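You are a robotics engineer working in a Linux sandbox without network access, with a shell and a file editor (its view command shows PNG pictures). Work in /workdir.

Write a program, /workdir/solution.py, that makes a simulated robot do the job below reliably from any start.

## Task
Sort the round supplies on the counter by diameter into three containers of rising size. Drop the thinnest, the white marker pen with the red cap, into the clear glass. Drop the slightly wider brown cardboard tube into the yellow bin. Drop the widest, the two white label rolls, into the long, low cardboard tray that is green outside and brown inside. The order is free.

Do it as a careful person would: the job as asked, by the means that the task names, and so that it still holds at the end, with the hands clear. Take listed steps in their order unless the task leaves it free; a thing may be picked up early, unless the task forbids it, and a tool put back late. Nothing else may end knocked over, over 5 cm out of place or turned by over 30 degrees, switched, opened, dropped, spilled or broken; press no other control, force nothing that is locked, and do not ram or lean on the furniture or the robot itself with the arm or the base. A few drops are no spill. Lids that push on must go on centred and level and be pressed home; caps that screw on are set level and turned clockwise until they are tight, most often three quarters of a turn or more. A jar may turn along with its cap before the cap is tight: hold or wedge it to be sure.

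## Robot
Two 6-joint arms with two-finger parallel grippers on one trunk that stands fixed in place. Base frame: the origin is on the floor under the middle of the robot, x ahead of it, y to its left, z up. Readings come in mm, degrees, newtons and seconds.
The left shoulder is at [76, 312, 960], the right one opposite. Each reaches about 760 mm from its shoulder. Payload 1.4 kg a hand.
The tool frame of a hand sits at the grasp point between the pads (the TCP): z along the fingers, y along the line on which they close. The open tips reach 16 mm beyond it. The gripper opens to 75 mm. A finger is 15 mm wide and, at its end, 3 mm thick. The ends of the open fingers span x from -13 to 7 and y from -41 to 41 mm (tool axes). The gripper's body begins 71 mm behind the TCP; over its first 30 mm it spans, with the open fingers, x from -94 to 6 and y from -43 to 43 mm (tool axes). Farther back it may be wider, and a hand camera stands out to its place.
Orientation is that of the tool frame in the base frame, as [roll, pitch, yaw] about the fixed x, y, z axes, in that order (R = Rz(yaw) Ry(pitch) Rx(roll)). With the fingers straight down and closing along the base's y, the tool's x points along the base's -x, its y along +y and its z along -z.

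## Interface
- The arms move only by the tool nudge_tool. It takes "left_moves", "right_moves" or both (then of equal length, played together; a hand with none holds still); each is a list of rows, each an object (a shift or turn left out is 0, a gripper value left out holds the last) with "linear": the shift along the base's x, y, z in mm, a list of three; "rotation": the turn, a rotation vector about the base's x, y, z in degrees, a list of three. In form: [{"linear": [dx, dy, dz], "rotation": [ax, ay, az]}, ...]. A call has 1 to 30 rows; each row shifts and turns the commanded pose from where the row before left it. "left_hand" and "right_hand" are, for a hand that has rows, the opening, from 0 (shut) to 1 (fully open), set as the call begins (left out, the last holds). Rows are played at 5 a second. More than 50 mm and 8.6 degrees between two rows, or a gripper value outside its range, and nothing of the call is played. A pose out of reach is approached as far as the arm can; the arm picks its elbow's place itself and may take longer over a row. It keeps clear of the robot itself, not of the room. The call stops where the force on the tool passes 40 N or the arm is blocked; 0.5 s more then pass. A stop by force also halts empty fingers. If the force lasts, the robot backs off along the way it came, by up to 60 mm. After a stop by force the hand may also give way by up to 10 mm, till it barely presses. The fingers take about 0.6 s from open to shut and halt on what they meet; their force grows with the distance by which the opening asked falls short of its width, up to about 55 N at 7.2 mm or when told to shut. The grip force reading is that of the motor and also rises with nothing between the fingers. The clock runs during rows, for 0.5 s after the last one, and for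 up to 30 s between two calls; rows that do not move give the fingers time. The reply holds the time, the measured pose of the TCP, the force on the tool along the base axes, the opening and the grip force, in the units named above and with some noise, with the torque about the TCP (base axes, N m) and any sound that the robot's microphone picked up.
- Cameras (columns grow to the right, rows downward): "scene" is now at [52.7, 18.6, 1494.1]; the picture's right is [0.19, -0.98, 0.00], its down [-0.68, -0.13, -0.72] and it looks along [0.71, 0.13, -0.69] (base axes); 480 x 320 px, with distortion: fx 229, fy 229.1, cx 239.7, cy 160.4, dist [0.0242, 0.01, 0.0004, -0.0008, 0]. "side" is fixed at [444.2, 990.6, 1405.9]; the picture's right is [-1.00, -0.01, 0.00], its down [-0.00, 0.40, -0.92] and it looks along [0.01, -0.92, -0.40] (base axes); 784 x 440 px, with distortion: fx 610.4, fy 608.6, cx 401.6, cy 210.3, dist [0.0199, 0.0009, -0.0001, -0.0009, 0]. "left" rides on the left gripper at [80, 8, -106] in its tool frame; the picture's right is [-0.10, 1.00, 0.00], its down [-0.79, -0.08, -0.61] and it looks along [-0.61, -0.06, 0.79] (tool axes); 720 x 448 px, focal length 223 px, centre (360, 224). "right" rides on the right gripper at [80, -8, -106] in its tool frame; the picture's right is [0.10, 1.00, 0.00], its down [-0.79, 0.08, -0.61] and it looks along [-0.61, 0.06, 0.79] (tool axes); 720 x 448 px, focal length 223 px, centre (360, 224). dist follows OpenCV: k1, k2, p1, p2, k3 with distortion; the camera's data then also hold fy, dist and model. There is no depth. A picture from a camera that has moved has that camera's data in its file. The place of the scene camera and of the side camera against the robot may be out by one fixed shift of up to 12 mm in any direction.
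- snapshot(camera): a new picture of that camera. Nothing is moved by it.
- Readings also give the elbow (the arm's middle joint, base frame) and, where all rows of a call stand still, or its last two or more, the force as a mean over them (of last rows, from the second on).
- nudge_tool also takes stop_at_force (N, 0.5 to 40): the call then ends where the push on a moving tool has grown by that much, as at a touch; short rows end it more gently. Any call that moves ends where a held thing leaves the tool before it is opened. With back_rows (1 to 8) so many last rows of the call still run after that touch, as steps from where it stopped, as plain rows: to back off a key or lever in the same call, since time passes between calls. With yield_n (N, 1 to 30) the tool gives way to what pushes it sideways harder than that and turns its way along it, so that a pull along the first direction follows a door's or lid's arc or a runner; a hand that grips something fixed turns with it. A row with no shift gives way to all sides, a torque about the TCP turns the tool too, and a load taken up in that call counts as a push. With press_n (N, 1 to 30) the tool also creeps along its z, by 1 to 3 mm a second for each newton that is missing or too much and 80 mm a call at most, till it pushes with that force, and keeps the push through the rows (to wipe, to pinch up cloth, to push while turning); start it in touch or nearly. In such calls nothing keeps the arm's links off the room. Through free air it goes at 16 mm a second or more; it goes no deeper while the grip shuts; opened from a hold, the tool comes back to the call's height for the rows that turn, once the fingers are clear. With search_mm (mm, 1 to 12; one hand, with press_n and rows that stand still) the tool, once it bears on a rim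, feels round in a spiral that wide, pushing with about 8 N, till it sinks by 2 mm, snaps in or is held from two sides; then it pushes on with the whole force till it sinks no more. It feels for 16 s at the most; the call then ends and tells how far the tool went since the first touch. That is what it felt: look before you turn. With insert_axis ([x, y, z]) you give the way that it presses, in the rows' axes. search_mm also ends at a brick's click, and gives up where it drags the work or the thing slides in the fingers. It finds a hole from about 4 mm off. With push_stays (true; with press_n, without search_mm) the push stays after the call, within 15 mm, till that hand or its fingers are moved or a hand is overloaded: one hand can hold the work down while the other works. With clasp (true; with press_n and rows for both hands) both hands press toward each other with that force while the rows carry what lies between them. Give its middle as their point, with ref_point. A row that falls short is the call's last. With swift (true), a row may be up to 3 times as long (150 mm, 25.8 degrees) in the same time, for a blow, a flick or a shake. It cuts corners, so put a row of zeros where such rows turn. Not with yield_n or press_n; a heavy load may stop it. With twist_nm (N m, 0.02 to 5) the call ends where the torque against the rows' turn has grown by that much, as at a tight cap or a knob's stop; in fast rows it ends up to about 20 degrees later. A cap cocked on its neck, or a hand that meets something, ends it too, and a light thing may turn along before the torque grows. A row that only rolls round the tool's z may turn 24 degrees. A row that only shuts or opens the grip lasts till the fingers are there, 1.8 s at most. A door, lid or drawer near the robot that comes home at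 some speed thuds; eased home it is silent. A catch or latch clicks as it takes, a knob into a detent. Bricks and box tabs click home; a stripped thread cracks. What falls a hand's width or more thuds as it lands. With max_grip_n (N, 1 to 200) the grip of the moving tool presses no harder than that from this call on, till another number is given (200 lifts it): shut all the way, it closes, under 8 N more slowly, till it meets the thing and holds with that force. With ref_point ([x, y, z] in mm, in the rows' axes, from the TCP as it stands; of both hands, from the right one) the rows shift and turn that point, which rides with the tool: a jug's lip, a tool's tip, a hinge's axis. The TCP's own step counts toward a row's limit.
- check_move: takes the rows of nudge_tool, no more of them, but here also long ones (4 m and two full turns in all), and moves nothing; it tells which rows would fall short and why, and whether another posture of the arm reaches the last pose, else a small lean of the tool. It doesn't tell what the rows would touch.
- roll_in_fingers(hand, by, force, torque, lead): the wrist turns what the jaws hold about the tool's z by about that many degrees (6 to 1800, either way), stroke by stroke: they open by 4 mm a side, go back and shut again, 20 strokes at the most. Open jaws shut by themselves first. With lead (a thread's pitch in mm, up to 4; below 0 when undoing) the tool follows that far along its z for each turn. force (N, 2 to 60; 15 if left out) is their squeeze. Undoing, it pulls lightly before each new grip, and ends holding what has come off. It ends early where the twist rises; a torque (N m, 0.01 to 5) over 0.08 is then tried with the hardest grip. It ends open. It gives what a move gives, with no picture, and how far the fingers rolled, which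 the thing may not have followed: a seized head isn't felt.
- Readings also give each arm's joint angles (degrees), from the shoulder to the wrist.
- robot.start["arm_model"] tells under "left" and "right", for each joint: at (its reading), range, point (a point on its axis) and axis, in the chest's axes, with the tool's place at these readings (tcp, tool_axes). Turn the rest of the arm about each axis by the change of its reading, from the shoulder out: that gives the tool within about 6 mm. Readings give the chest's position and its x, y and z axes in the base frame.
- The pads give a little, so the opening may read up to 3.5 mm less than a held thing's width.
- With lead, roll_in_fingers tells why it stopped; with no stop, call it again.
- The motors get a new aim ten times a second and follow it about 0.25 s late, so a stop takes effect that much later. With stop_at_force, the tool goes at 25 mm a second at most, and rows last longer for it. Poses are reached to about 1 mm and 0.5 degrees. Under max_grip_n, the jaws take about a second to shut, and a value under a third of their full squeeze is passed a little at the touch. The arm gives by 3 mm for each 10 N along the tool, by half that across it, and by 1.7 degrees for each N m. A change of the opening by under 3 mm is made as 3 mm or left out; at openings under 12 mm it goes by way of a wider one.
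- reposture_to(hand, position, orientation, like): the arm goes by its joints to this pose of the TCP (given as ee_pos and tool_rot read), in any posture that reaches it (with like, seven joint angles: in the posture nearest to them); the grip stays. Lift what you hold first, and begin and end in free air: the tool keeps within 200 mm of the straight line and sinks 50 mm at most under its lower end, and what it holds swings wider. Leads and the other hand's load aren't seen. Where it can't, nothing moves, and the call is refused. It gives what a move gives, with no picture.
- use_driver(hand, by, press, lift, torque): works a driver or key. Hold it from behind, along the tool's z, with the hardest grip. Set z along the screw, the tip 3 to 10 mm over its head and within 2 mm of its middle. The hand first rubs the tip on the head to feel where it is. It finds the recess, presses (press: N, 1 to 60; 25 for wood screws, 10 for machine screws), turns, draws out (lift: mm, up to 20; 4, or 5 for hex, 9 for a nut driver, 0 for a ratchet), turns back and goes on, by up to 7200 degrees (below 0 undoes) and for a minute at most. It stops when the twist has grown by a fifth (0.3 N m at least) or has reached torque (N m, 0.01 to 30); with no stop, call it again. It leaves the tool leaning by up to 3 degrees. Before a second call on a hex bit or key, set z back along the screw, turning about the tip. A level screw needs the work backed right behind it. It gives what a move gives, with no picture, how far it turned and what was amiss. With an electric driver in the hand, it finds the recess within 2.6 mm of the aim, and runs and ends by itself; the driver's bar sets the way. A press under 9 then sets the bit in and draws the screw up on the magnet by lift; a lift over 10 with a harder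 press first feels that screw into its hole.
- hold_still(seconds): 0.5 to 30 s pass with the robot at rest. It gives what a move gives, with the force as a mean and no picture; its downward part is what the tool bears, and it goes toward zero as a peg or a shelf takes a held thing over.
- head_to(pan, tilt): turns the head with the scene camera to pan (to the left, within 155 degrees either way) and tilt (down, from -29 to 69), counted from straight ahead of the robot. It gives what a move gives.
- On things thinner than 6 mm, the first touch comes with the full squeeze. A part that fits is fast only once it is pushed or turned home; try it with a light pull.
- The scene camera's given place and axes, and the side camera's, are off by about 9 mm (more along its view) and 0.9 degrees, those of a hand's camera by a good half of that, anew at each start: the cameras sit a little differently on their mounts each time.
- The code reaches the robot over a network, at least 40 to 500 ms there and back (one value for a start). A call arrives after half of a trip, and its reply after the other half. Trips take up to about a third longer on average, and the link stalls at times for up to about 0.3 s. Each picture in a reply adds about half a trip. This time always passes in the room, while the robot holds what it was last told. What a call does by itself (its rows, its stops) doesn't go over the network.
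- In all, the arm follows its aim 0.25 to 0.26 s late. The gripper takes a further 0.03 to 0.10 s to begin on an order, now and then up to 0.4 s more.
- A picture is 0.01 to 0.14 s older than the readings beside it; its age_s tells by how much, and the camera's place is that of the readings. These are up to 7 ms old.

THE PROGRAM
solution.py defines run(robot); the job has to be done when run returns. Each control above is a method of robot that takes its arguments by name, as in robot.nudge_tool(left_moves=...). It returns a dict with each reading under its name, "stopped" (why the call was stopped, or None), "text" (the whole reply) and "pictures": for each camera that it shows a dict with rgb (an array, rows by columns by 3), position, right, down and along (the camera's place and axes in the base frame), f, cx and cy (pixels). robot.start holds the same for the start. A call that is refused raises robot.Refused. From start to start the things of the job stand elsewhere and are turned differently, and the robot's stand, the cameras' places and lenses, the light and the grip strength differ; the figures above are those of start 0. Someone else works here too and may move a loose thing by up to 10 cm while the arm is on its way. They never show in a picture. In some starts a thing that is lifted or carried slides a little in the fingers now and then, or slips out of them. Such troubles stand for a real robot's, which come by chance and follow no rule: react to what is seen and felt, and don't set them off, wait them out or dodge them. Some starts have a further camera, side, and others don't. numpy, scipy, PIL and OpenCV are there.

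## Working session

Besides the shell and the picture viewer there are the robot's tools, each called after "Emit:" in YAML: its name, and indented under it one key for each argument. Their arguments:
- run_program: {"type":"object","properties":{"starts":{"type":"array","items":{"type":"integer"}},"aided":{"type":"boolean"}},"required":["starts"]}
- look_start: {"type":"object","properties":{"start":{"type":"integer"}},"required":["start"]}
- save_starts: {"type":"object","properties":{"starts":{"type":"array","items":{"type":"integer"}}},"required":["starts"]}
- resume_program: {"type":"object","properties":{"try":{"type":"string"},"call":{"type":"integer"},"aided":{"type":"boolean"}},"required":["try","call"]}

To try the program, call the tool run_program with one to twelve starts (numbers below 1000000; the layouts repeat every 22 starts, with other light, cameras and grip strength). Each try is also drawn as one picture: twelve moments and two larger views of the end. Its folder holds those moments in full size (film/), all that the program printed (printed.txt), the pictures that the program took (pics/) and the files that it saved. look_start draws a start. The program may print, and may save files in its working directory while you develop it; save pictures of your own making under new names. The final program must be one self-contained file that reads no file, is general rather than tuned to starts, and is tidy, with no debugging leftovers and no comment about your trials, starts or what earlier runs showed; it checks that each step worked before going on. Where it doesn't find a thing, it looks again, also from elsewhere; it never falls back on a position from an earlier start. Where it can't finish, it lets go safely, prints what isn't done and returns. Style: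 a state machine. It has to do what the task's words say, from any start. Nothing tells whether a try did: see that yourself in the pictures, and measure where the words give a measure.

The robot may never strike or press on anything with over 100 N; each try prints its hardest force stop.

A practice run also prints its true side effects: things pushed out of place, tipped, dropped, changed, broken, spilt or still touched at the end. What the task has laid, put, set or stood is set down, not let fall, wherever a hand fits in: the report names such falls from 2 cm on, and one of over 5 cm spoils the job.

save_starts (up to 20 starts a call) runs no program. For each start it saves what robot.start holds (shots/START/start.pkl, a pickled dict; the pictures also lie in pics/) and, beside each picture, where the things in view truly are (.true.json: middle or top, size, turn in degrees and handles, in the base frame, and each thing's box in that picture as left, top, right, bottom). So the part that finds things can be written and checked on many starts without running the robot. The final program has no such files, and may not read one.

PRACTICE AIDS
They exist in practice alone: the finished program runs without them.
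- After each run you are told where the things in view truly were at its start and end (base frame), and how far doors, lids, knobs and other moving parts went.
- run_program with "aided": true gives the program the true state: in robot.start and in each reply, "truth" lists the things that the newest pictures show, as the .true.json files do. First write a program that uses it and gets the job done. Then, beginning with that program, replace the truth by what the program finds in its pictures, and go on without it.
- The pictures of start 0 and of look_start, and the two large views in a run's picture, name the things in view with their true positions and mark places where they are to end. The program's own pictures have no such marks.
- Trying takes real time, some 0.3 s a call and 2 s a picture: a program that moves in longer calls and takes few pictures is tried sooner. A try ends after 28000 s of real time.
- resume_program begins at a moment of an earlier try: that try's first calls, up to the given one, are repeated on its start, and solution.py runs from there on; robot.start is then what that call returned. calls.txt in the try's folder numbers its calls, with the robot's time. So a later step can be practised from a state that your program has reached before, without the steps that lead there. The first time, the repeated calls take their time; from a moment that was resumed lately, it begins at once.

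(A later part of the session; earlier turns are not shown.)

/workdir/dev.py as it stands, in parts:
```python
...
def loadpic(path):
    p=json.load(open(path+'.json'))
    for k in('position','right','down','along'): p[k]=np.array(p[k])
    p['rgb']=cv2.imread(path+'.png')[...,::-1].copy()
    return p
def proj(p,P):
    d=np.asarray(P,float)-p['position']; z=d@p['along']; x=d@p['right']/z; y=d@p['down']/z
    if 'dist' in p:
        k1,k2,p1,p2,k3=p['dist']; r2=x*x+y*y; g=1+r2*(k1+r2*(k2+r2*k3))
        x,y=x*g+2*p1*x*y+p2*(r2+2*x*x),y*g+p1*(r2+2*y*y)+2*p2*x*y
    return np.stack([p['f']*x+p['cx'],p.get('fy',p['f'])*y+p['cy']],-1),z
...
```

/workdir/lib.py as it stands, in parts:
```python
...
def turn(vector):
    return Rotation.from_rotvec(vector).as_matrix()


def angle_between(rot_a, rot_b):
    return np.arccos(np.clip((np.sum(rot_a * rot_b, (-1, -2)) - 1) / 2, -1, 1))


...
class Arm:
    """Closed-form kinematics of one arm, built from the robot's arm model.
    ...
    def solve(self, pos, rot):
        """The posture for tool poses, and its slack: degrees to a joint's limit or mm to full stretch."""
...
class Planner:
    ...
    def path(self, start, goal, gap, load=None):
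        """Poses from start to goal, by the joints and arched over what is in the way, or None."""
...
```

```bash
cd /workdir; cat > t_probe.py <<'E'
import json,sys,numpy as np
from lib import *
np.set_printoptions(suppress=True,precision=1,linewidth=200)
D=json.load(open(sys.argv[1]+'/log.json')); S=D['start']
for h in('right','left'):
    L=[l for l in D['log'] if l['hand']==h]
    arm=Arm(h,S['arm_model'][h],np.array(S['chest position']))
    m=S['arm_model'][h]
    def fk(q):
        p=np.array(m['tcp'],float); R=np.array(m['tool_axes']).T
        for i in range(6,-1,-1):
            if i==2: continue
            T=turn(np.array(m['axis'][i])*np.radians(q[i]-m['at'][i])); c=np.array(m['point'][i]); p=c+T@(p-c); R=T@R
        return p+S['chest position'],R
    for l in L:
        p=np.array(l['p']);R=np.array(l['R']);d=np.array(l['t']['centre'])-p
        pf,Rf=fk(l['q'])
        print(h[0],l['tag'].ljust(22),'base',d,'tool',R.T@d,'tilt',l['t']['tilt'],'yaw',l['t']['yaw'],'gap',l['gap'],'fk-p',pf-p,np.degrees(angle_between(R,Rf)).round(1),'cam',R.T@(l['cam']['position']-p))
    L=L[2:]
    A=np.vstack([np.hstack([np.array(l['R']),np.eye(3)]) for l in L]); b=np.concatenate([np.array(l['t']['centre'])-l['p'] for l in L])
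    x=np.linalg.lstsq(A,b,rcond=None)[0]; print('tool',x[:3],'shift',x[3:],'rms',(A@x-b).std()); print((A@x-b).reshape(-1,3).T)
E
python3 t_probe.py runs/008_start4
```

```text
r at                     base [ -0.5  -0.4 -12.8] tool [ 7.9 -0.3 10.1] tilt 0 yaw -48.0 gap 75.0 fk-p [-0.  -0.4 -0.4] 0.1 cam [  79.5   -8.1 -104.3]
r grip                   base [ -1.7   3.6 -11.5] tool [7.3 3.9 8.9] tilt 0 yaw -48.0 gap 57.1 fk-p [ 0.2 -0.3  0.4] 0.2 cam [  79.4   -7.9 -104.4]
r lift                   base [ -3.1   4.  -12.8] tool [8.7 4.6 9.6] tilt 3 yaw -48.0 gap 57.1 fk-p [ 0.2 -0.2  0.4] 0.2 cam [  79.4   -7.7 -104.6]
r 400,0,1000,0,15,0      base [ -7.1   0.7 -20.6] tool [12.   0.7 18.2] tilt 21 yaw -63.0 gap 57.1 fk-p [ 0.1 -0.1 -0. ] 0.1 cam [  79.3   -8.2 -104.6]
r 400,0,1000,0,15,60     base [ -0.9  10.3 -14.7] tool [11.1  1.5 14. ] tilt 35 yaw -120.0 gap 57.1 fk-p [-0.5 -0.1  0. ] 0.1 cam [  79.8   -8.  -104.3]
r 400,0,1000,0,15,-60    base [ -2.  -13.2 -17. ] tool [14.4 -1.6 16. ] tilt 33 yaw -8.0 gap 57.1 fk-p [-0.1 -0.6 -0.1] 0.1 cam [  79.7   -8.  -104.4]
r 300,0,1020,0,15,0      base [ -6.6   0.3 -22.6] tool [12.   0.5 20.2] tilt 16 yaw -63.0 gap 57.1 fk-p [-0.2  0.1 -0.4] 0.2 cam [  79.3   -7.6 -104.4]
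r 450,0,1020,0,45,0      base [  1.8   0.6 -10.6] tool [5.9 0.6 9. ] tilt 13 yaw -63.0 gap 57.1 fk-p [-0.2 -0.1  0.4] 0.2 cam [  79.4   -7.4 -104.4]
r 600,0,1020,0,50,0      base [ 15.2   7.9 -13.1] tool [-0.2  8.  20. ] tilt 18 yaw -63.0 gap 57.1 fk-p [-0.1 -0.1 -0.5] 0.1 cam [  79.5   -7.9 -104.5]
r 450,0,1150,0,60,0      base [ 4.6  0.5 -1.2] tool [-1.4  0.5  4.5] tilt 28 yaw -65.0 gap 57.1 fk-p [-0.3  0.   0.2] 0.1 cam [  79.4   -7.9 -104.6]
r 450,-25,1050,0,45,0    base [  0.5 -12.1  -8.9] tool [  2.1 -10.7  10.3] tilt 14 yaw -89.0 gap 57.1 fk-p [-0.1 -0.1 -0.2] 0.1 cam [  79.5   -7.4 -104.4]
r 450,25,1050,0,45,0     base [ -1.   10.1 -11.6] tool [ 5.4  9.5 10.8] tilt 12 yaw -38.0 gap 57.1 fk-p [-0.3  0.5  0.1] 0.2 cam [  79.4   -7.8 -104.4]
r 450,0,1050,60,55,0     base [  0.3   2.7 -19.9] tool [14.6  0.9 13.8] tilt 19 yaw -4.0 gap 56.8 fk-p [-0.   0.1 -0.2] 0.1 cam [  79.6   -7.9 -104.2]
r 450,0,1050,-60,55,0    base [  3.5  -4.5 -22.5] tool [14.6  1.3 18. ] tilt 18 yaw -123.0 gap 56.8 fk-p [-0.3  0.1  0.3] 0.1 cam [  79.6   -7.7 -104.5]
r 550,0,1100,0,90,0      base [ 5.5  1.  11.5] tool [-11.8   1.1   4.8] tilt 55 yaw -73.0 gap 56.8 fk-p [-0.4 -0.6 -0.4] 0.2 cam [  79.3   -7.7 -104.7]
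r 650,0,1100,0,90,0      base [ 7.1  1.  11. ] tool [-11.3   1.    6.7] tilt 56 yaw -73.0 gap 56.8 fk-p [0.  0.4 0.4] 0.1 cam [  79.2   -8.  -104.3]
r 400,0,1000,0,15,0      base [ -7.5   0.4 -26.5] tool [13.5  0.4 24. ] tilt 18 yaw -64.0 gap 56.8 fk-p [ 0.1  0.3 -0.2] 0.2 cam [  79.3   -8.  -104.4]
r back                   base [ -1.6   3.6 -18.4] tool [10.7  3.9 15. ] tilt 2 yaw -50.0 gap 56.8 fk-p [-0.2  0.2  0.5] 0.1 cam [  79.2   -7.8 -104.6]
tool [ 4.4  2.4 21.8] shift [-8.5 -1.4  5.5] rms 5.499768249205806
[[  2.   -0.2  -2.6  -5.5  -0.7   1.3 -10.2   3.2   2.9   2.   -3.4  -2.7   7.6   6.1  -0.1   0.6]
 [ -1.3   0.2  -6.8   9.3   0.6   0.4  -7.    0.5   7.6  -4.4  10.1  -8.8  -0.1  -0.1   0.5  -0.8]
 [ -2.5   3.8  -1.1   0.2   5.8  -2.9   0.8  -8.5  -4.4  -1.9   8.9  11.3 -11.7 -10.8   9.7   3.2]]
l at                     base [ -1.9   0.5 -20.2] tool [13.3 -0.4 15.4] tilt 0 yaw 35.0 gap 75.0 fk-p [-0.2 -0.1 -0.2] 0.0 cam [  81.2    7.3 -106.4]
l grip                   base [  0.1   1.4 -16.5] tool [10.   1.3 13.1] tilt 0 yaw 33.0 gap 24.6 fk-p [-0.3  0.1  0.1] 0.0 cam [  81.1    7.6 -106.6]
l lift                   base [ -0.4   2.1 -17.3] tool [10.7  1.7 13.6] tilt 1 yaw 33.0 gap 24.6 fk-p [0.1 0.3 0.1] 0.0 cam [  81.1    7.5 -106.8]
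l 400,0,1000,0,15,0      base [ -5.4  -1.2 -13.4] tool [ 8.7 -1.2 11.5] tilt 19 yaw 57.0 gap 24.1 fk-p [ 0.  -0.3  0.2] 0.0 cam [  81.     7.4 -106.7]
l 400,0,1000,0,15,60     base [ -2.6   7.4 -14. ] tool [ 9.4 -1.3 12.9] tilt 28 yaw 1.0 gap 24.1 fk-p [-0.1 -0.  -0.3] 0.0 cam [  81.2    7.7 -106.4]
l 400,0,1000,0,15,-60    base [ -2.   -7.7 -12.1] tool [ 9.2  0.4 11.2] tilt 30 yaw 115.0 gap 24.1 fk-p [ 0.3 -0.3 -0.1] 0.0 cam [  80.9    7.1 -106.4]
l 300,0,1020,0,15,0      base [ -5.9   0.3 -13.8] tool [ 9.2  0.4 11.8] tilt 20 yaw 58.0 gap 24.1 fk-p [-0.1 -0.3 -0.4] 0.0 cam [  80.9    7.5 -106.4]
l 450,0,1020,0,45,0      base [  1.7   1.1 -15.4] tool [ 9.7  1.1 12.1] tilt 11 yaw 56.0 gap 24.1 fk-p [-0.2  0.6 -0.3] 0.0 cam [  81.2    7.5 -106.3]
l 600,0,1020,0,50,0      base [  2.9   2.  -16.6] tool [11.   2.  12.8] tilt 16 yaw 56.0 gap 24.1 fk-p [-0.3  0.2 -0.5] 0.0 cam [  81.     7.3 -106.8]
l 450,0,1150,0,60,0      base [  4.4   0.1 -14.6] tool [10.4  0.  11.2] tilt 25 yaw 58.0 gap 24.1 fk-p [ 0.1 -0.4  0.3] 0.0 cam [  80.8    7.7 -106.5]
l 450,-25,1050,0,45,0    base [  1.3   0.2 -16.5] tool [11.2  0.7 12.2] tilt 11 yaw 31.0 gap 24.1 fk-p [-0.2 -0.2  0.1] 0.0 cam [  80.9    7.5 -106.8]
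l 450,25,1050,0,45,0     base [  1.8   0.2 -16.5] tool [10.5 -0.6 12.8] tilt 11 yaw 80.0 gap 24.1 fk-p [-0.1 -0.3 -0.2] 0.0 cam [  81.1    7.6 -106.7]
l 450,0,1050,60,55,0     base [  1.8   6.4 -16.8] tool [10.   1.7 15. ] tilt 19 yaw 116.0 gap 24.1 fk-p [-0.2 -0.1  0.1] 0.0 cam [  80.9    7.4 -106.5]
l 450,0,1050,-60,55,0    base [  0.9  -5.  -13.9] tool [ 8.6 -1.7 11.9] tilt 21 yaw -3.0 gap 24.1 fk-p [-0.3 -0.2 -0.2] 0.0 cam [  81.2    7.3 -106.5]
l 550,0,1100,0,90,0      base [ 13.1   2.1 -13. ] tool [12.8  2.  13.3] tilt 54 yaw 66.0 gap 24.1 fk-p [0.1 0.2 0.2] 0.0 cam [  81.2    7.5 -106.6]
l 650,0,1100,0,90,0      base [ 14.2   2.8 -13. ] tool [13.1  2.7 14.1] tilt 55 yaw 67.0 gap 24.1 fk-p [ 0.  -0.1  0.7] 0.0 cam [  80.8    7.7 -106.4]
l 400,0,1000,0,15,0      base [-10.   -0.9 -16.7] tool [13.9 -0.9 13.6] tilt 24 yaw 57.0 gap 24.1 fk-p [ 0.  -0.3  0.4] 0.0 cam [  81.2    7.2 -106.5]
l back                   base [ -3.    3.9 -20.7] tool [15.3  2.2 14.6] tilt 5 yaw 28.0 gap 24.1 fk-p [-0.4 -0.2 -0.1] 0.0 cam [  81.1    7.6 -106.4]
tool [10.5 -0.3 12.6] shift [-0.1  1.  -0.4] rms 1.473558557652063
[[-1.3 -1.6  0.1  0.1 -1.1 -0.3  0.1  1.1  0.1 -0.4  0.5  0.8 -0.8 -1.6  2.9  1.3]
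 [-0.6  2.   2.5 -0.4  0.3 -0.3 -1.2  0.7 -0.2  1.3 -1.9  2.2 -1.3 -2.   1.6 -2.4]
 [ 0.6 -1.9  0.  -1.8 -1.5 -1.3  0.1 -1.2 -0.2 -0.2  0.5 -2.4  1.9  2.2  1.4  4. ]]
```

```bash
cd /workdir; cat > t_ba.py <<'E'
import sys
from dev import *
from scipy.optimize import least_squares
from scipy.spatial.transform import Rotation
from scipy.sparse import lil_matrix
np.set_printoptions(suppress=True,precision=1,linewidth=200)
run,hand=sys.argv[1:3]
fs=sorted(glob.glob(f'{run}/pics/*_{hand}.png'))
P=[loadpic(f[:-4]) for f in fs]
sift=cv2.SIFT_create(3000,contrastThreshold=0.02)
K=[]
for p in P:
    g=cv2.cvtColor(p['rgb'],cv2.COLOR_RGB2GRAY); g=cv2.resize(g,None,fx=2,fy=2,interpolation=cv2.INTER_CUBIC)
    m=np.full(g.shape,255,np.uint8); m[380:,370:1130]=0; m[260:,600:860]=0
    k,d=sift.detectAndCompute(g,m); K.append(((np.array([x.pt for x in k])-0.75)/2,d))
def rays(p,uv):
    d=p['along']+np.outer((uv[:,0]-p['cx'])/p['f'],p['right'])+np.outer((uv[:,1]-p['cy'])/p['f'],p['down']); return d/np.linalg.norm(d,axis=1)[:,None]
bf=cv2.BFMatcher(); pairs=[]
for i in range(len(P)):
    for j in range(i+1,len(P)):
        m=[a for a,b in bf.knnMatch(K[i][1],K[j][1],k=2) if a.distance<0.7*b.distance]
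        if len(m)<15: continue
        a=np.array([x.queryIdx for x in m]); b=np.array([x.trainIdx for x in m])
        E,inl=cv2.findEssentialMat(K[i][0][a],K[j][0][b],np.array([[223.2,0,360],[0,223.2,224],[0,0,1]]),cv2.RANSAC,0.999,1.0)
        if inl is None or inl.sum()<12: continue
        pairs+= [((i,x),(j,y)) for x,y in zip(a[inl[:,0]>0],b[inl[:,0]>0])]
par={}
def find(x):
    while par.setdefault(x,x)!=x: x=par[x]
    return x
for a,b in pairs: par[find(a)]=find(b)
T={}
for x in list(par): T.setdefault(find(x),[]).append(x)
obs=[];X=[]
for t in T.values():
    if len(t)<3 or len({i for i,_ in t})<len(t): continue
    O=np.array([P[i]['position'] for i,_ in t]); D=np.array([rays(P[i],K[i][0][[k]])[0] for i,k in t])
    M=np.eye(3)-D[:,:,None]*D[:,None,:]; 
    if np.ptp(O,axis=0).max()<80: continue
    x=np.linalg.solve(M.sum(0),(M@O[:,:,None]).sum(0))[:,0]
    e=max(np.linalg.norm(proj(P[i],x)[0]-K[i][0][k]) for i,k in t)
    if e>15 or min(proj(P[i],x)[1] for i,_ in t)<100 or np.linalg.norm(x-O[0])>2500: continue
    obs+=[(i,len(X),*K[i][0][k]) for i,k in t]; X.append(x)
obs=np.array(obs); ci=obs[:,0].astype(int); pi=obs[:,1].astype(int); n=len(P)
C0=np.array([p['position'] for p in P]); R0=np.array([[p['right'],p['down'],p['along']] for p in P]).transpose(0,2,1)
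def res(v):
    c=v[:6*n].reshape(n,6); Xs=v[6*n:].reshape(-1,3)
    R=Rotation.from_rotvec(c[:,3:]/300).as_matrix()@R0
    d=np.einsum('nji,nj->ni',R[ci],Xs[pi]-C0[ci]-c[ci,:3])
    return np.concatenate([(223.2*d[:,:2]/d[:,2:]+[359.5,223.5]-obs[:,2:]).ravel(),c.ravel()*0.02])
A=lil_matrix((2*len(obs)+6*n,6*n+3*len(X)),dtype=int); r=np.arange(len(obs))
for k in range(2):
    for q in range(6): A[2*r+k,6*ci+q]=1
    for q in range(3): A[2*r+k,6*n+3*pi+q]=1
for q in range(6*n): A[2*len(obs)+q,q]=1
s=least_squares(res,np.concatenate([np.zeros(6*n),np.ravel(X)]),jac_sparsity=A,loss='soft_l1',f_scale=0.5,x_scale='jac',max_nfev=150)
c=s.x[:6*n].reshape(n,6); print(len(X),'pts; med err',np.median(abs(s.fun)).round(2))
for i in range(n): print(os.path.basename(fs[i]),C0[i],'n',(ci==i).sum(),'dpos',c[i,:3],'drot',np.degrees(c[i,3:]/300))
E
python3 t_ba.py runs/008_start4 right
```

```text
126 pts; med err 0.1
000_right.png [ 321.2 -307.   991.4] n 2 dpos [ 0.5 -0.1  7.6] drot [-1.  -1.4 -0.2]
005_right.png [ 340.5 -241.5  938.6] n 18 dpos [-10.    0.5   4.5] drot [ 1.   0.1 -0.4]
007_right.png [ 340.6 -241.8  937.6] n 21 dpos [-10.4   0.4   4.7] drot [ 1.   0.1 -0.5]
009_right.png [ 336.7 -243.   996.5] n 23 dpos [-4.2  2.   3.5] drot [ 0.7  0.1 -0.6]
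012_right.png [ 354.1 -306.7 1080. ] n 40 dpos [ 4.   5.7 -5.9] drot [-0.8 -0.8 -0.6]
014_right.png [ 388.1 -234.3 1083.6] n 0 dpos [0. 0. 0.] drot [0. 0. 0.]
017_right.png [ 399.8 -372.8 1086.4] n 1 dpos [ 0.6 -0.3  0.9] drot [-0.1 -0.2 -0. ]
019_right.png [ 257.8 -308.2 1097.8] n 27 dpos [ 9.1  3.3 -9.2] drot [-0.7 -1.7 -0.7]
022_right.png [ 377.  -306.5 1034. ] n 61 dpos [0.1 0.4 0.7] drot [-0.2 -0.6 -0.1]
024_right.png [ 527.8 -311.2 1025.8] n 64 dpos [  8.3   2.2 -19.5] drot [-0.1 -0.3  0.9]
027_right.png [ 384.7 -307.8 1128.6] n 58 dpos [11.3  2.7  6.1] drot [-0.3 -0.2  0.4]
029_right.png [ 348.1 -441.  1067.8] n 6 dpos [4.8 0.2 7.2] drot [-2.7 -0.3 -0.2]
032_right.png [ 355.5 -178.3 1063.3] n 16 dpos [ 2.8  2.4 -1. ] drot [ 1.6  0.6 -0.3]
034_right.png [ 450.4 -419.9 1044.3] n 2 dpos [ 6.2 -3.2 -2.6] drot [-1.2  0.6 -0.6]
037_right.png [ 438.7 -192.6 1039.3] n 6 dpos [-21.3 -18.2  40.1] drot [3.1 2.  2.1]
039_right.png [ 504.3 -308.8 1008.4] n 15 dpos [-4.8 -2.  -2.8] drot [-0.3 -0.9  1.2]
042_right.png [ 602.6 -311.7 1012.8] n 11 dpos [ -6.3  -3.5 -13.7] drot [-0.4 -0.9  1.4]
044_right.png [ 359.9 -310.4 1075.3] n 36 dpos [ 3.4  4.  -5.7] drot [-0.8 -0.7 -0.8]
047_right.png [ 341.3 -246.1 1001.6] n 23 dpos [-3.6  1.8  3.2] drot [ 0.6  0.1 -0.6]
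```

```bash
cd /workdir && ls && wc -l src/* *.py
```

```text
dev.py
lib.py
mont.py
pics
runs
shots
solution.py
src
start0
t_ba.py
t_plan.py
t_play.py
t_probe.py
tab.py
v
  134 src/p0_head.py
  107 src/p1_arm.py
  180 src/p2_plan.py
   74 src/p3_body.py
   24 src/x1.py
   25 src/x2.py
   94 src/x_aided.py
   14 src/x_truth.py
   11 src/x_util.py
   31 dev.py
  421 lib.py
   14 mont.py
  534 solution.py
   58 t_ba.py
   25 t_plan.py
   26 t_play.py
   21 t_probe.py
   15 tab.py
 1808 total
```

```bash
cd /workdir && cat src/p0_head.py src/p1_arm.py
```

```text
"""Sort the round supplies on the counter: marker to the glass, tube to the bin, label rolls to the tray.

Lengths are in mm and angles in radians unless a name or comment says otherwise.
"""
from dataclasses import dataclass, replace

import cv2
import numpy as np
from scipy.spatial.transform import Rotation, Slerp

HANDS = ("left", "right")
UP = np.array([0.0, 0.0, 1.0])
COUNTER = 860.0
FULL_GAP = 75.0
FINGERTIP = 16.0


@dataclass(frozen=True)
class Supply:
    """A kind of round thing to be sorted."""
    radius: float
    length: float
    count: int
    home: str
    squeeze: float
    gap: float


@dataclass(frozen=True)
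class Container:
    """A kind of container: half extents, rim height at the back and at the front, floor height."""
    half_x: float
    half_y: float
    back: float
    front: float
    floor: float


SUPPLIES = {
    "tube": Supply(radius=12.7, length=54.0, count=1, home="bin", squeeze=10.0, gap=55.0),
    "roll": Supply(radius=30.0, length=54.0, count=2, home="tray", squeeze=20.0, gap=FULL_GAP),
    "marker": Supply(radius=9.0, length=135.0, count=1, home="glass", squeeze=25.0, gap=42.0),
}
CONTAINERS = {
    "bin": Container(half_x=100.0, half_y=85.0, back=85.0, front=65.0, floor=6.0),
    "tray": Container(half_x=75.0, half_y=160.0, back=60.0, front=35.0, floor=2.0),
    "glass": Container(half_x=39.5, half_y=39.5, back=92.0, front=92.0, floor=15.0),
}


# ---------------------------------------------------------------- geometry

def unit(v):
    v = np.asarray(v, float)
    return v / np.maximum(np.linalg.norm(v, axis=-1, keepdims=True), 1e-9)


def dot(a, b):
    return np.sum(a * b, -1)


def heading(angle):
    """Level unit vectors at these angles from the base's x."""
    angle = np.asarray(angle, float)
    return np.stack([np.cos(angle), np.sin(angle), np.zeros_like(angle)], -1)


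def wrap(angle):
    return (angle + np.pi) % (2 * np.pi) - np.pi


def grid(*values):
    """Every combination of the given values, as one flat array for each argument."""
    return [g.ravel() for g in np.meshgrid(*(np.asarray(v, float) for v in values), indexing="ij")]


def turn(vector):
    return Rotation.from_rotvec(vector).as_matrix()


def angle_between(rot_a, rot_b):
    return np.arccos(np.clip((np.sum(rot_a * rot_b, (-1, -2)) - 1) / 2, -1, 1))


def tool_frame(azimuth, tilt):
    """Tool axes with a level closing line, the fingers leaning from straight down toward azimuth by tilt."""
    azimuth, tilt = np.broadcast_arrays(np.asarray(azimuth, float), np.asarray(tilt, float))
    y = heading(azimuth + np.pi / 2)
    z = heading(azimuth) * np.sin(tilt)[..., None] - UP * np.cos(tilt)[..., None]
    return np.stack([np.cross(y, z), y, z], -1)


@dataclass(eq=False)
class Thing:
    """A supply (its middle and its axis) or a container (the middle of its foot and its front-to-back axis)."""
    kind: str
    centre: np.ndarray
    axis: np.ndarray
    score: float = 0.0

    @property
    def upright(self):
        return abs(self.axis[2]) > 0.7

    def local(self, points):
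        """A container's own coordinates of points."""
        return (points - self.centre) @ np.stack([self.axis, np.cross(UP, self.axis), UP], -1)

    def inset(self, points):
        """How far points lie inside a container's walls, seen from above."""
        size, local = CONTAINERS[self.kind], self.local(points)
        if self.kind == "glass":
            return size.half_x - np.hypot(local[..., 0], local[..., 1])
        beyond = np.abs(local[..., :2]) - [size.half_x, size.half_y]
        return -np.linalg.norm(np.maximum(beyond, 0), axis=-1) - np.minimum(beyond.max(-1), 0)

    def distance(self, points):
        """Distance from points to a supply's surface or a container's walls."""
        if self.kind in CONTAINERS:
            above = np.maximum(points[..., 2] - self.centre[2] - CONTAINERS[self.kind].back, 0)
            return np.hypot(self.inset(points) - 1.5, above) - 2.0
        size, offset = SUPPLIES[self.kind], points - self.centre
        along = offset @ self.axis
        radial = np.sqrt(np.maximum(dot(offset, offset) - along ** 2, 0)) - size.radius
        axial = np.abs(along) - size.length / 2
        return np.hypot(np.maximum(radial, 0), np.maximum(axial, 0)) + np.minimum(np.maximum(radial, axial), 0)

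    def moved(self, pos, rot):
        """This thing, given in a frame with that pose, in the outer frame."""
        return replace(self, centre=pos + rot @ self.centre, axis=rot @ self.axis)

    def seen_from(self, pos, rot):
        return replace(self, centre=rot.T @ (self.centre - pos), axis=rot.T @ self.axis)


# ---------------------------------------------------------------- the arms

class Arm:
    """Closed-form kinematics of one arm, built from the robot's arm model.

    A posture is: the yaw of the arm's plane, the slopes of its three links, the hand's side swing and its roll.
    """

    def __init__(self, hand, model, chest):
        point = np.array(model["point"], float) + chest
        axis = np.array(model["axis"], float)
        tool = np.array(model["tool_axes"], float).T
        self.hand = hand
        self.side = 1.0 if hand == "left" else -1.0
        self.base = point[0] * [1, 1, 0]
        outward = unit(np.cross(axis[1], UP))
        wrist = point[6] + axis[6] * ((point[5] - point[6]) @ axis[6])
        self.wrist = tool.T @ (wrist - np.array(model["tcp"]) - chest)
        shoulder, elbow, pitch, wrist, swing = (
            complex(p @ outward, p[2])
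            for p in (point[1] - self.base, point[3] - self.base, point[4] - self.base, wrist - self.base,
                      unit(np.cross(tool[:, 2], axis[1]))))
        self.shoulder = shoulder
        self.links = np.array([abs(elbow - shoulder), abs(pitch - elbow), (wrist - pitch) / swing])
        slopes = np.angle([elbow - shoulder, pitch - elbow, swing])
        self.zero = np.radians(model["at"])[[1, 3, 4]] + np.diff(slopes, prepend=0.0)
        limits = np.radians(model["range"])
        self.pitch_limits = limits[[1, 3, 4]]
        self.wrist_limits = np.ptp(limits[[5, 6]], axis=1) / 2

    def solve(self, pos, rot):
        """The posture for tool poses, and its slack: degrees to a joint's limit or mm to full stretch."""
        wrist = pos + rot @ self.wrist - self.base
        yaw = np.arctan2(wrist[..., 1], wrist[..., 0])
        normal = heading(yaw + np.pi / 2)
        y, z = rot[..., 1], rot[..., 2]
        swing = unit(np.cross(z, normal))
        side = np.arcsin(np.clip(dot(z, normal), -1, 1))
        roll = np.arctan2(dot(y, swing), dot(y, np.cross(swing, z)))
        last = np.arctan2(swing[..., 2], dot(swing, heading(yaw)))
        span = (np.hypot(wrist[..., 0], wrist[..., 1]) + 1j * wrist[..., 2]
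                - self.links[2] * np.exp(1j * last) - self.shoulder)
        upper, fore, reach = self.links[0].real, self.links[1].real, np.abs(span)
        first = np.angle(span) + np.arccos(np.clip((upper ** 2 + reach ** 2 - fore ** 2) / (2 * upper * reach), -1, 1))
        posture = np.stack([yaw, first, np.angle(span - upper * np.exp(1j * first)), last, side, roll], -1)
        joints = wrap(self.zero - np.diff(posture[..., 1:4], axis=-1, prepend=0.0))
        room = np.concatenate([joints - self.pitch_limits[:, 0], self.pitch_limits[:, 1] - joints,
                               self.wrist_limits - np.abs(posture[..., 4:])], -1)
        return posture, np.minimum(np.degrees(room.min(-1)), upper + fore - reach)

    def joints(self, posture):
        """Shoulder, elbow, wrist pitch joint and wrist centre, and the axis of the side swing."""
        chain = self.shoulder + np.cumsum(self.links * np.exp(1j * posture[..., 1:4]), -1)
        chain = np.concatenate([np.full_like(chain[..., :1], self.shoulder), chain], -1)
        outward = heading(posture[..., 0])
        points = self.base + outward[..., None, :] * chain.real[..., None] + UP * chain.imag[..., None]
        return points, outward * np.cos(posture[..., 3:4]) + UP * np.sin(posture[..., 3:4])

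    def pose(self, posture):
        points, swing = self.joints(posture)
        normal = heading(posture[..., 0] + np.pi / 2)
        side, roll = posture[..., 4:5], posture[..., 5:6]
        z = np.cross(normal, swing) * np.cos(side) + normal * np.sin(side)
        y = np.cross(swing, z) * np.cos(roll) + swing * np.sin(roll)
        rot = np.stack([np.cross(y, z), y, z], -1)
        return points[..., 3, :] - rot @ self.wrist, rot

    def link_balls(self, posture):
        """Centres and radii of balls that cover the forearm and the wrist."""
        points, swing = self.joints(posture)
        elbow, pitch, wrist = (points[..., i, :] for i in (1, 2, 3))
        centres = [elbow + (pitch - elbow) * s for s in np.linspace(0, 1, 6)]
        centres += [(pitch + wrist) / 2 + swing * 15, wrist + swing * 45, wrist + swing * 70]
        return np.stack(centres, -2), np.array([50, 38, 36, 36, 38, 45, 45, 40, 40], float)

    def hand_balls(self, gap):
        """Centres (tool frame) and radii of balls that cover the fingers, the gripper's body and its camera."""
        balls = []
        for s in (1, -1):
            face = gap / 2
            for a, b, count in (((5, face + 1.5, 14.5, 1.5), (2, face + 4, -64, 4), 10),
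                                ((3, face + 3, 6, 2), (2, face + 20, -64, 5), 9),
                                ((-4, face + 1.5, 14.5, 1.5), (-52, face + 7, -46, 7), 8),
                                ((-62, face + 8, -56, 9), (-86, face + 9, -66, 10), 3),
                                ((-15, face + 15, -66, 10), (-55, face + 12, -66, 10), 3),
                                ((-8, 32, -85, 17), (-80, 32, -85, 17), 4)):
                balls.append(np.linspace(a, b, count) * [1, s, 1, 1])
        for a, b, count in (((-8, 0, -82, 17), (-80, 0, -82, 17), 3),
                            ((-44, 0, -115, 34), (-44, 0, -190, 34), 4),
                            ((-10, 0, -118, 9), (68, 7 * self.side, -116, 9), 8),
                            ((87, 8 * self.side, -116, 22), (87, 8 * self.side, -116, 22), 1)):
            balls.append(np.linspace(a, b, count))
        balls = np.concatenate(balls)
        return balls[:, :3], balls[:, 3]


def load_balls(load):
    """Centres (tool frame) and radii of balls that cover a held supply."""
    size = SUPPLIES[load.kind]
    radius = min(size.radius, 10.0)
    along = np.linspace(radius - size.length / 2, size.length / 2 - radius, int(size.length / 12) + 1)
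    across = unit(np.cross(load.axis, [0, 1, 0]) if abs(load.axis[1]) < 0.7 else np.cross(load.axis, [1, 0, 0]))
    ring = turn(np.outer(np.linspace(0, 2 * np.pi, 12 if size.radius > 10 else 1, endpoint=False), load.axis)) @ across
    centres = load.centre + along[:, None, None] * load.axis + ring * (size.radius - radius)
    return centres.reshape(-1, 3), np.full(centres.size // 3, radius)
```

```bash
cd /workdir && cat src/p2_plan.py src/p3_body.py
```

```text
# ---------------------------------------------------------------- planning

MIN_SLACK = 3.0
MIN_CLEARANCE = 4.0
MARKER_HOLD = 33.0


@dataclass
class Stroke:
    """A tool pose, and the straight way out of it, which is also the way in."""
    pos: np.ndarray
    rot: np.ndarray
    way_out: np.ndarray
    cost: float


def as_held(thing, pos, rot):
    """A supply in the tool frame, once the closing pads have centred it and squared it up."""
    load = thing.seen_from(pos, rot)
    return replace(load, centre=load.centre * [1, 0, 1], axis=unit(load.axis * [1, 0, 1]))


def half_height(kind, axis):
    """How far a supply with this axis reaches below its middle."""
    size, steep = SUPPLIES[kind], np.abs(axis[..., 2])
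    return size.length / 2 * steep + size.radius * np.sqrt(np.maximum(1 - steep ** 2, 0))


class Planner:
    """Finds grasps, places and paths that one arm can reach without touching the given obstacles."""

    def __init__(self, arm, obstacles):
        self.arm, self.obstacles = arm, obstacles

    def check(self, pos, rot, gap, load=None):
        """Joint slack, clearance from the obstacles and the robot's height over the counter, for many poses."""
        posture, slack = self.arm.solve(pos, rot)
        centres, radii = self.arm.hand_balls(gap)
        link_centres, link_radii = self.arm.link_balls(posture)
        own = len(link_radii) + len(radii)
        if load is not None:
            centres, radii = (np.concatenate(pair) for pair in zip((centres, radii), load_balls(load)))
        centres = np.concatenate([link_centres, pos[:, None] + centres @ rot.transpose(0, 2, 1)], 1)
        radii = np.broadcast_to(np.concatenate([link_radii, radii]), centres.shape[:2])
        low = centres[..., 2] - radii - COUNTER
        near = low < 140
        room = np.full(low.shape, 50.0)
        if self.obstacles:
            points = centres[near]
            room[near] = np.min([obstacle.distance(points) for obstacle in self.obstacles], 0) - radii[near]
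        return slack, room.min(1), low[:, :own].min(1)

    def strain(self, pos, rot, gap, load):
        """A cost for being near limits and obstacles; infinite where a pose is ruled out."""
        slack, clearance, height = self.check(pos, rot, gap, load)
        cost = np.maximum(12 - slack, 0) * 0.15 + np.maximum(20 - clearance, 0) ** 2 * 0.02
        return np.where((slack > MIN_SLACK) & (clearance > MIN_CLEARANCE) & (height > 1.0), cost, np.inf)

    def best_stroke(self, pos, rot, cost, ways_out, gap, load=None):
        """The cheapest of the candidate poses that can be entered along one of its ways out, or None."""
        reachable = np.flatnonzero(np.isfinite(cost) & (self.arm.solve(pos, rot)[1] > MIN_SLACK))
        total = cost[reachable] + self.strain(pos[reachable], rot[reachable], gap, load)
        ranked = np.argsort(total)[:np.isfinite(total).sum()]
        best = None
        for batch in np.split(ranked, range(20, min(len(ranked), 400), 20)):
            if not len(batch) or len(batch) > 20 or (best and best.cost <= total[batch[0]]):
                break
            index = reachable[batch]
            samples = pos[index, None, None] + ways_out[index, :, None] * np.linspace(0, 1, 8)[:, None]
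            turned = np.broadcast_to(rot[index, None, None], samples.shape + (3,))
            along = self.strain(samples.reshape(-1, 3), turned.reshape(-1, 3, 3), gap, load)
            along = along.reshape(samples.shape[:-1]).max(-1) + 0.1 * np.arange(ways_out.shape[1]) + cost[index, None]
            i, way = np.unravel_index(np.argmin(along), along.shape)
            if along[i, way] < (best.cost if best else np.inf):
                best = Stroke(pos[index[i]], rot[index[i]], ways_out[index[i], way], along[i, way])
        return best

    @staticmethod
    def ways_out(rot, rise):
        """Ways up by rise that stay in the plane of the fingers, from upright to leaning back."""
        back = unit(np.cross(UP, rot[..., 1]))
        up = np.cross(rot[..., 1], back)
        return (up[:, None] + back[:, None] * np.array([0, 0.3, 0.6, 0.9])[:, None]) * np.reshape(rise, (-1, 1, 1))

    def azimuth(self, point):
        return np.arctan2(point[1] - self.arm.base[1], point[0] - self.arm.base[0])

    def grasp(self, thing, tilt, shift):
        """The best grasp with this tilt; a lying thing is held shift beyond its middle."""
        size, outward = SUPPLIES[thing.kind], self.azimuth(thing.centre)
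        if thing.upright:
            swing = np.radians(np.arange(-90, 91, 7.5))
            rot = tool_frame(outward + swing, tilt)
            pos = np.tile(thing.centre + UP * (size.length / 2 - 10 - size.radius / 3), (len(rot), 1))
            cost = 0.5 * np.abs(swing)
        else:
            flip, lean, skew = grid([0, np.pi], np.radians([0, -7, 7, -14, 14]), np.radians([0, -12, 12, -24, 24]))
            along = np.arctan2(thing.axis[1], thing.axis[0]) + flip
            rot = turn(heading(along + skew) * lean[:, None]) @ tool_frame(along + skew, tilt)
            pos = thing.centre + heading(along) * shift
            tips = np.array([[x, y * (size.gap / 2 + 3), FINGERTIP] for x in (-6, 7) for y in (-1, 1)])
            short = COUNTER + 2.0 - pos[:, 2] - (rot[:, 2] @ tips.T).min(1)
            pos = pos + rot[..., 2] * (np.maximum(short, 0) / rot[:, 2, 2])[:, None]
            cost = 12 * np.abs(lean) + 14 * np.abs(skew) + 0.2 * np.abs(wrap(along - outward))
        return self.best_stroke(pos, rot, cost, self.ways_out(rot, 70.0), size.gap)

    def place(self, load, container):
        """The best tool pose that holds the load (given in the tool frame) just over the container's floor."""
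        candidates = self.into_glass if container.kind == "glass" else self.into_box
        return self.best_stroke(*candidates(load, container), SUPPLIES[load.kind].gap, load)

    @staticmethod
    def into_glass(load, glass):
        size, box = SUPPLIES[load.kind], CONTAINERS[glass.kind]
        lean, toward, spin, drop = grid(np.radians([0, 6, 12, 18, 24]), np.radians(np.arange(0, 360, 45)),
                                        np.radians(np.arange(0, 360, 10)), [5, 10, 16, 24, 34])
        down = heading(toward) * np.sin(lean)[:, None] - UP * np.cos(lean)[:, None]
        long_end = load.axis * np.sign(load.axis @ load.centre)
        rot = turn(down * spin[:, None]) @ turn(unit(np.cross(long_end, down)) * np.arccos(down @ long_end)[:, None])
        low = box.floor + drop + size.radius * np.sin(lean)
        depth = (box.back - low) / np.cos(lean)
        centre = glass.centre + UP * ((low + box.back) / 2)[:, None] + down * ((depth - size.length) / 2)[:, None]
        cost = np.where((lean > 0) | (toward == 0), 5.0 * lean + 0.1 * drop + 0.2 * np.maximum(drop - 16, 0), np.inf)
        return centre - rot @ load.centre, rot, cost, (-down * (depth + 25)[:, None])[:, None]

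    def into_box(self, load, container):
        size, box = SUPPLIES[load.kind], CONTAINERS[container.kind]
        reach_x, reach_y = box.half_x - size.radius - 20, box.half_y - size.radius - 25
        slope = np.arctan2(load.axis[0], load.axis[2])
        tilt = np.radians([0, -6, 6, -14, 14, 25])[:, None] + (slope + np.pi / 2 * np.arange(-2, 3))
        tilt = tilt[(tilt > -0.3) & (tilt < 1.15)]
        x, y, swing, tilt, drop = grid(np.linspace(-reach_x, reach_x, 3 + 4 * (reach_x > 40)),
                                       np.linspace(-reach_y, reach_y, 7), np.radians([-30, -15, 0, 15, 30]),
                                       tilt, [2, 9, 16])
        rot = tool_frame(self.azimuth(container.centre) + swing, tilt)
        axis = rot @ load.axis
        centre = (container.centre + np.outer(x, container.axis) + np.outer(y, np.cross(UP, container.axis))
                  + UP * (box.floor + drop + half_height(load.kind, axis))[:, None])
        askew = np.abs(wrap(4 * np.arccos(np.clip(axis[:, 2], -1, 1)))) / 4
        spread = (size.count - 1) * box.half_y * 0.44
        cost = (np.hypot(x, np.abs(y) - spread) * 0.015 + 0.5 * np.abs(swing) + 0.13 * drop + 0.4 * size.radius * askew)
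        return centre - rot @ load.centre, rot, cost, self.ways_out(rot, box.back + 18 - box.floor - drop)

    def job(self, thing, container, loaded):
        """The grasp that is cheapest together with the place it allows: (cost, grasp, tilt, shift), or None."""
        shifts = (MARKER_HOLD, -MARKER_HOLD) if thing.kind == "marker" else (0.0,)
        options = []
        for tilt, shift in zip(*grid(np.radians(np.arange(20 if thing.upright else -40, 61, 5)), shifts)):
            grasp = self.grasp(thing, tilt, shift)
            place = grasp and loaded.place(as_held(thing, grasp.pos, grasp.rot), container)
            if place:
                cost = grasp.cost + place.cost + 0.3 * angle_between(grasp.rot, place.rot) + 1.5 * (shift < 0)
                options.append((cost, grasp, tilt, shift, place))
        return min(options, key=lambda option: option[0], default=None)

    def path(self, start, goal, gap, load=None):
        """Poses from start to goal, by the joints and arched over what is in the way, or None."""
        ends = self.arm.solve(*(np.array(pair) for pair in zip(start, goal)))[0]
        s = np.linspace(0, 1, 41)[:, None]
        direct = ends[0] + (ends[1] - ends[0]) * s
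        arch = np.minimum(np.sin(np.pi * s) * 1.5, 1)
        high = self.arm.solve(self.arm.base + [420, 0, COUNTER + 260], tool_frame(0.0, np.radians(50)))[0]
        raised = (high - direct) * [0, 1, 1, 1, 0, 0]
        best, best_room = None, 0.0
        for lift, blend in ((0, 0), (20, 0), (40, 0), (70, 0), (0, 0.3), (20, 0.3), (0, 0.6), (0, 1.0)):
            pos, rot = self.arm.pose(direct + raised * arch * blend)
            pos = pos + UP * lift * arch
            slack, clearance, height = self.check(pos, rot, gap, load)
            if load is not None:
                height = np.minimum(height, (pos + rot @ load.centre)[:, 2] - half_height(load.kind, rot @ load.axis) - COUNTER)
            room = np.minimum(clearance, height)
            if slack.min() < min(1.0, slack[0], slack[-1]) - 0.1:
                continue
            if room.min() >= min(16.0, room[0] - 1, room[-1] - 1):
                return pos, rot
            if room.min() > best_room:
                best, best_room = (pos, rot), room.min()
        return best


# ---------------------------------------------------------------- moving

ROW_SHIFT = 36.0
ROW_TURN = np.radians(6.5)
STILL = {"linear": [0.0, 0.0, 0.0], "rotation": [0.0, 0.0, 0.0]}


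class Body:
    """Plays paths on the robot and keeps its latest readings."""

    def __init__(self, robot):
        self.robot, self.readings = robot, robot.start
        chest = np.array(robot.start["chest position"], float)
        self.arms = {hand: Arm(hand, robot.start["arm_model"][hand], chest) for hand in HANDS}
        self.aim = {hand: self.pose(hand) for hand in HANDS}

    def pose(self, hand):
        rot = Rotation.from_euler("xyz", self.readings[f"{hand}_tool_rot"], degrees=True).as_matrix()
        return np.array(self.readings[f"{hand}_ee_pos"], float), rot

    def gap(self, hand):
        return float(self.readings[f"{hand}_finger_gap"])

    def picture(self, camera):
        return self.robot.snapshot(camera=camera)["pictures"][camera]

    def follow(self, paths, pace=1.0, **options):
        """Moves each hand through its poses with a soft start and stop; true if nothing stopped the move."""
        tracks = {}
        for hand, (pos, rot) in paths.items():
            pos, rot = (np.concatenate([[now], later[1:]]) for now, later in zip(self.aim[hand], (pos, rot)))
            self.aim[hand] = pos[-1], rot[-1]
            effort = np.maximum(np.linalg.norm(np.diff(pos, axis=0), axis=1) / ROW_SHIFT,
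                                angle_between(rot[1:], rot[:-1]) / ROW_TURN)
            tracks[hand] = pos, rot, np.concatenate([[0], np.cumsum(effort / pace + 1e-6)])
        count = int(np.ceil(max(track[2][-1] for track in tracks.values()))) + 2
        speed = np.minimum(np.minimum(np.arange(count), np.arange(count)[::-1]) + 1, 3)
        progress = np.concatenate([[0], np.cumsum(speed)]) / speed.sum()
        rows = {}
        for hand, (pos, rot, effort) in tracks.items():
            at = np.minimum(progress * effort[-1], effort[-1])
            shifts = np.diff([np.interp(at, effort, pos[:, i]) for i in range(3)], axis=1).T
            frames = Slerp(effort, Rotation.from_matrix(rot))(at)
            turns = (frames[1:] * frames[:-1].inv()).as_rotvec(degrees=True)
            rows[f"{hand}_moves"] = [{"linear": s.tolist(), "rotation": t.tolist()}
                                     for s, t in zip(shifts, turns)] + [STILL] * 2
        for first in range(0, count + 2, 30):
            self.readings = self.robot.nudge_tool(**{name: r[first:first + 30] for name, r in rows.items()}, **options)
            if self.readings["stopped"]:
                print(f"A move was stopped: {self.readings['stopped']}")
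                self.aim.update({hand: self.pose(hand) for hand in paths})
                return False
        return True

    def straight(self, hand, pos, rot, pace=0.6, **options):
        now = self.pose(hand)
        return self.follow({hand: (np.array([now[0], pos]), np.array([now[1], rot]))}, pace, **options)

    def settle(self, hand, pos, rot, within=1.5):
        """Takes out what joint friction has left between the hand and this pose."""
        for _ in range(3):
            now, aim = self.pose(hand), self.aim[hand]
            if np.linalg.norm(pos - now[0]) < within and angle_between(rot, now[1]) < 0.012 * within:
                break
            if not self.straight(hand, aim[0] + 0.8 * (pos - now[0]), rot @ now[1].T @ aim[1]):
                return False
        return True

    def grip(self, hand, gap, **options):
        """Sets the opening and waits for the fingers."""
        self.readings = self.robot.nudge_tool(
            **{f"{hand}_moves": [STILL] * 2, f"{hand}_hand": float(np.clip(gap / FULL_GAP, 0, 1))}, **options)
```

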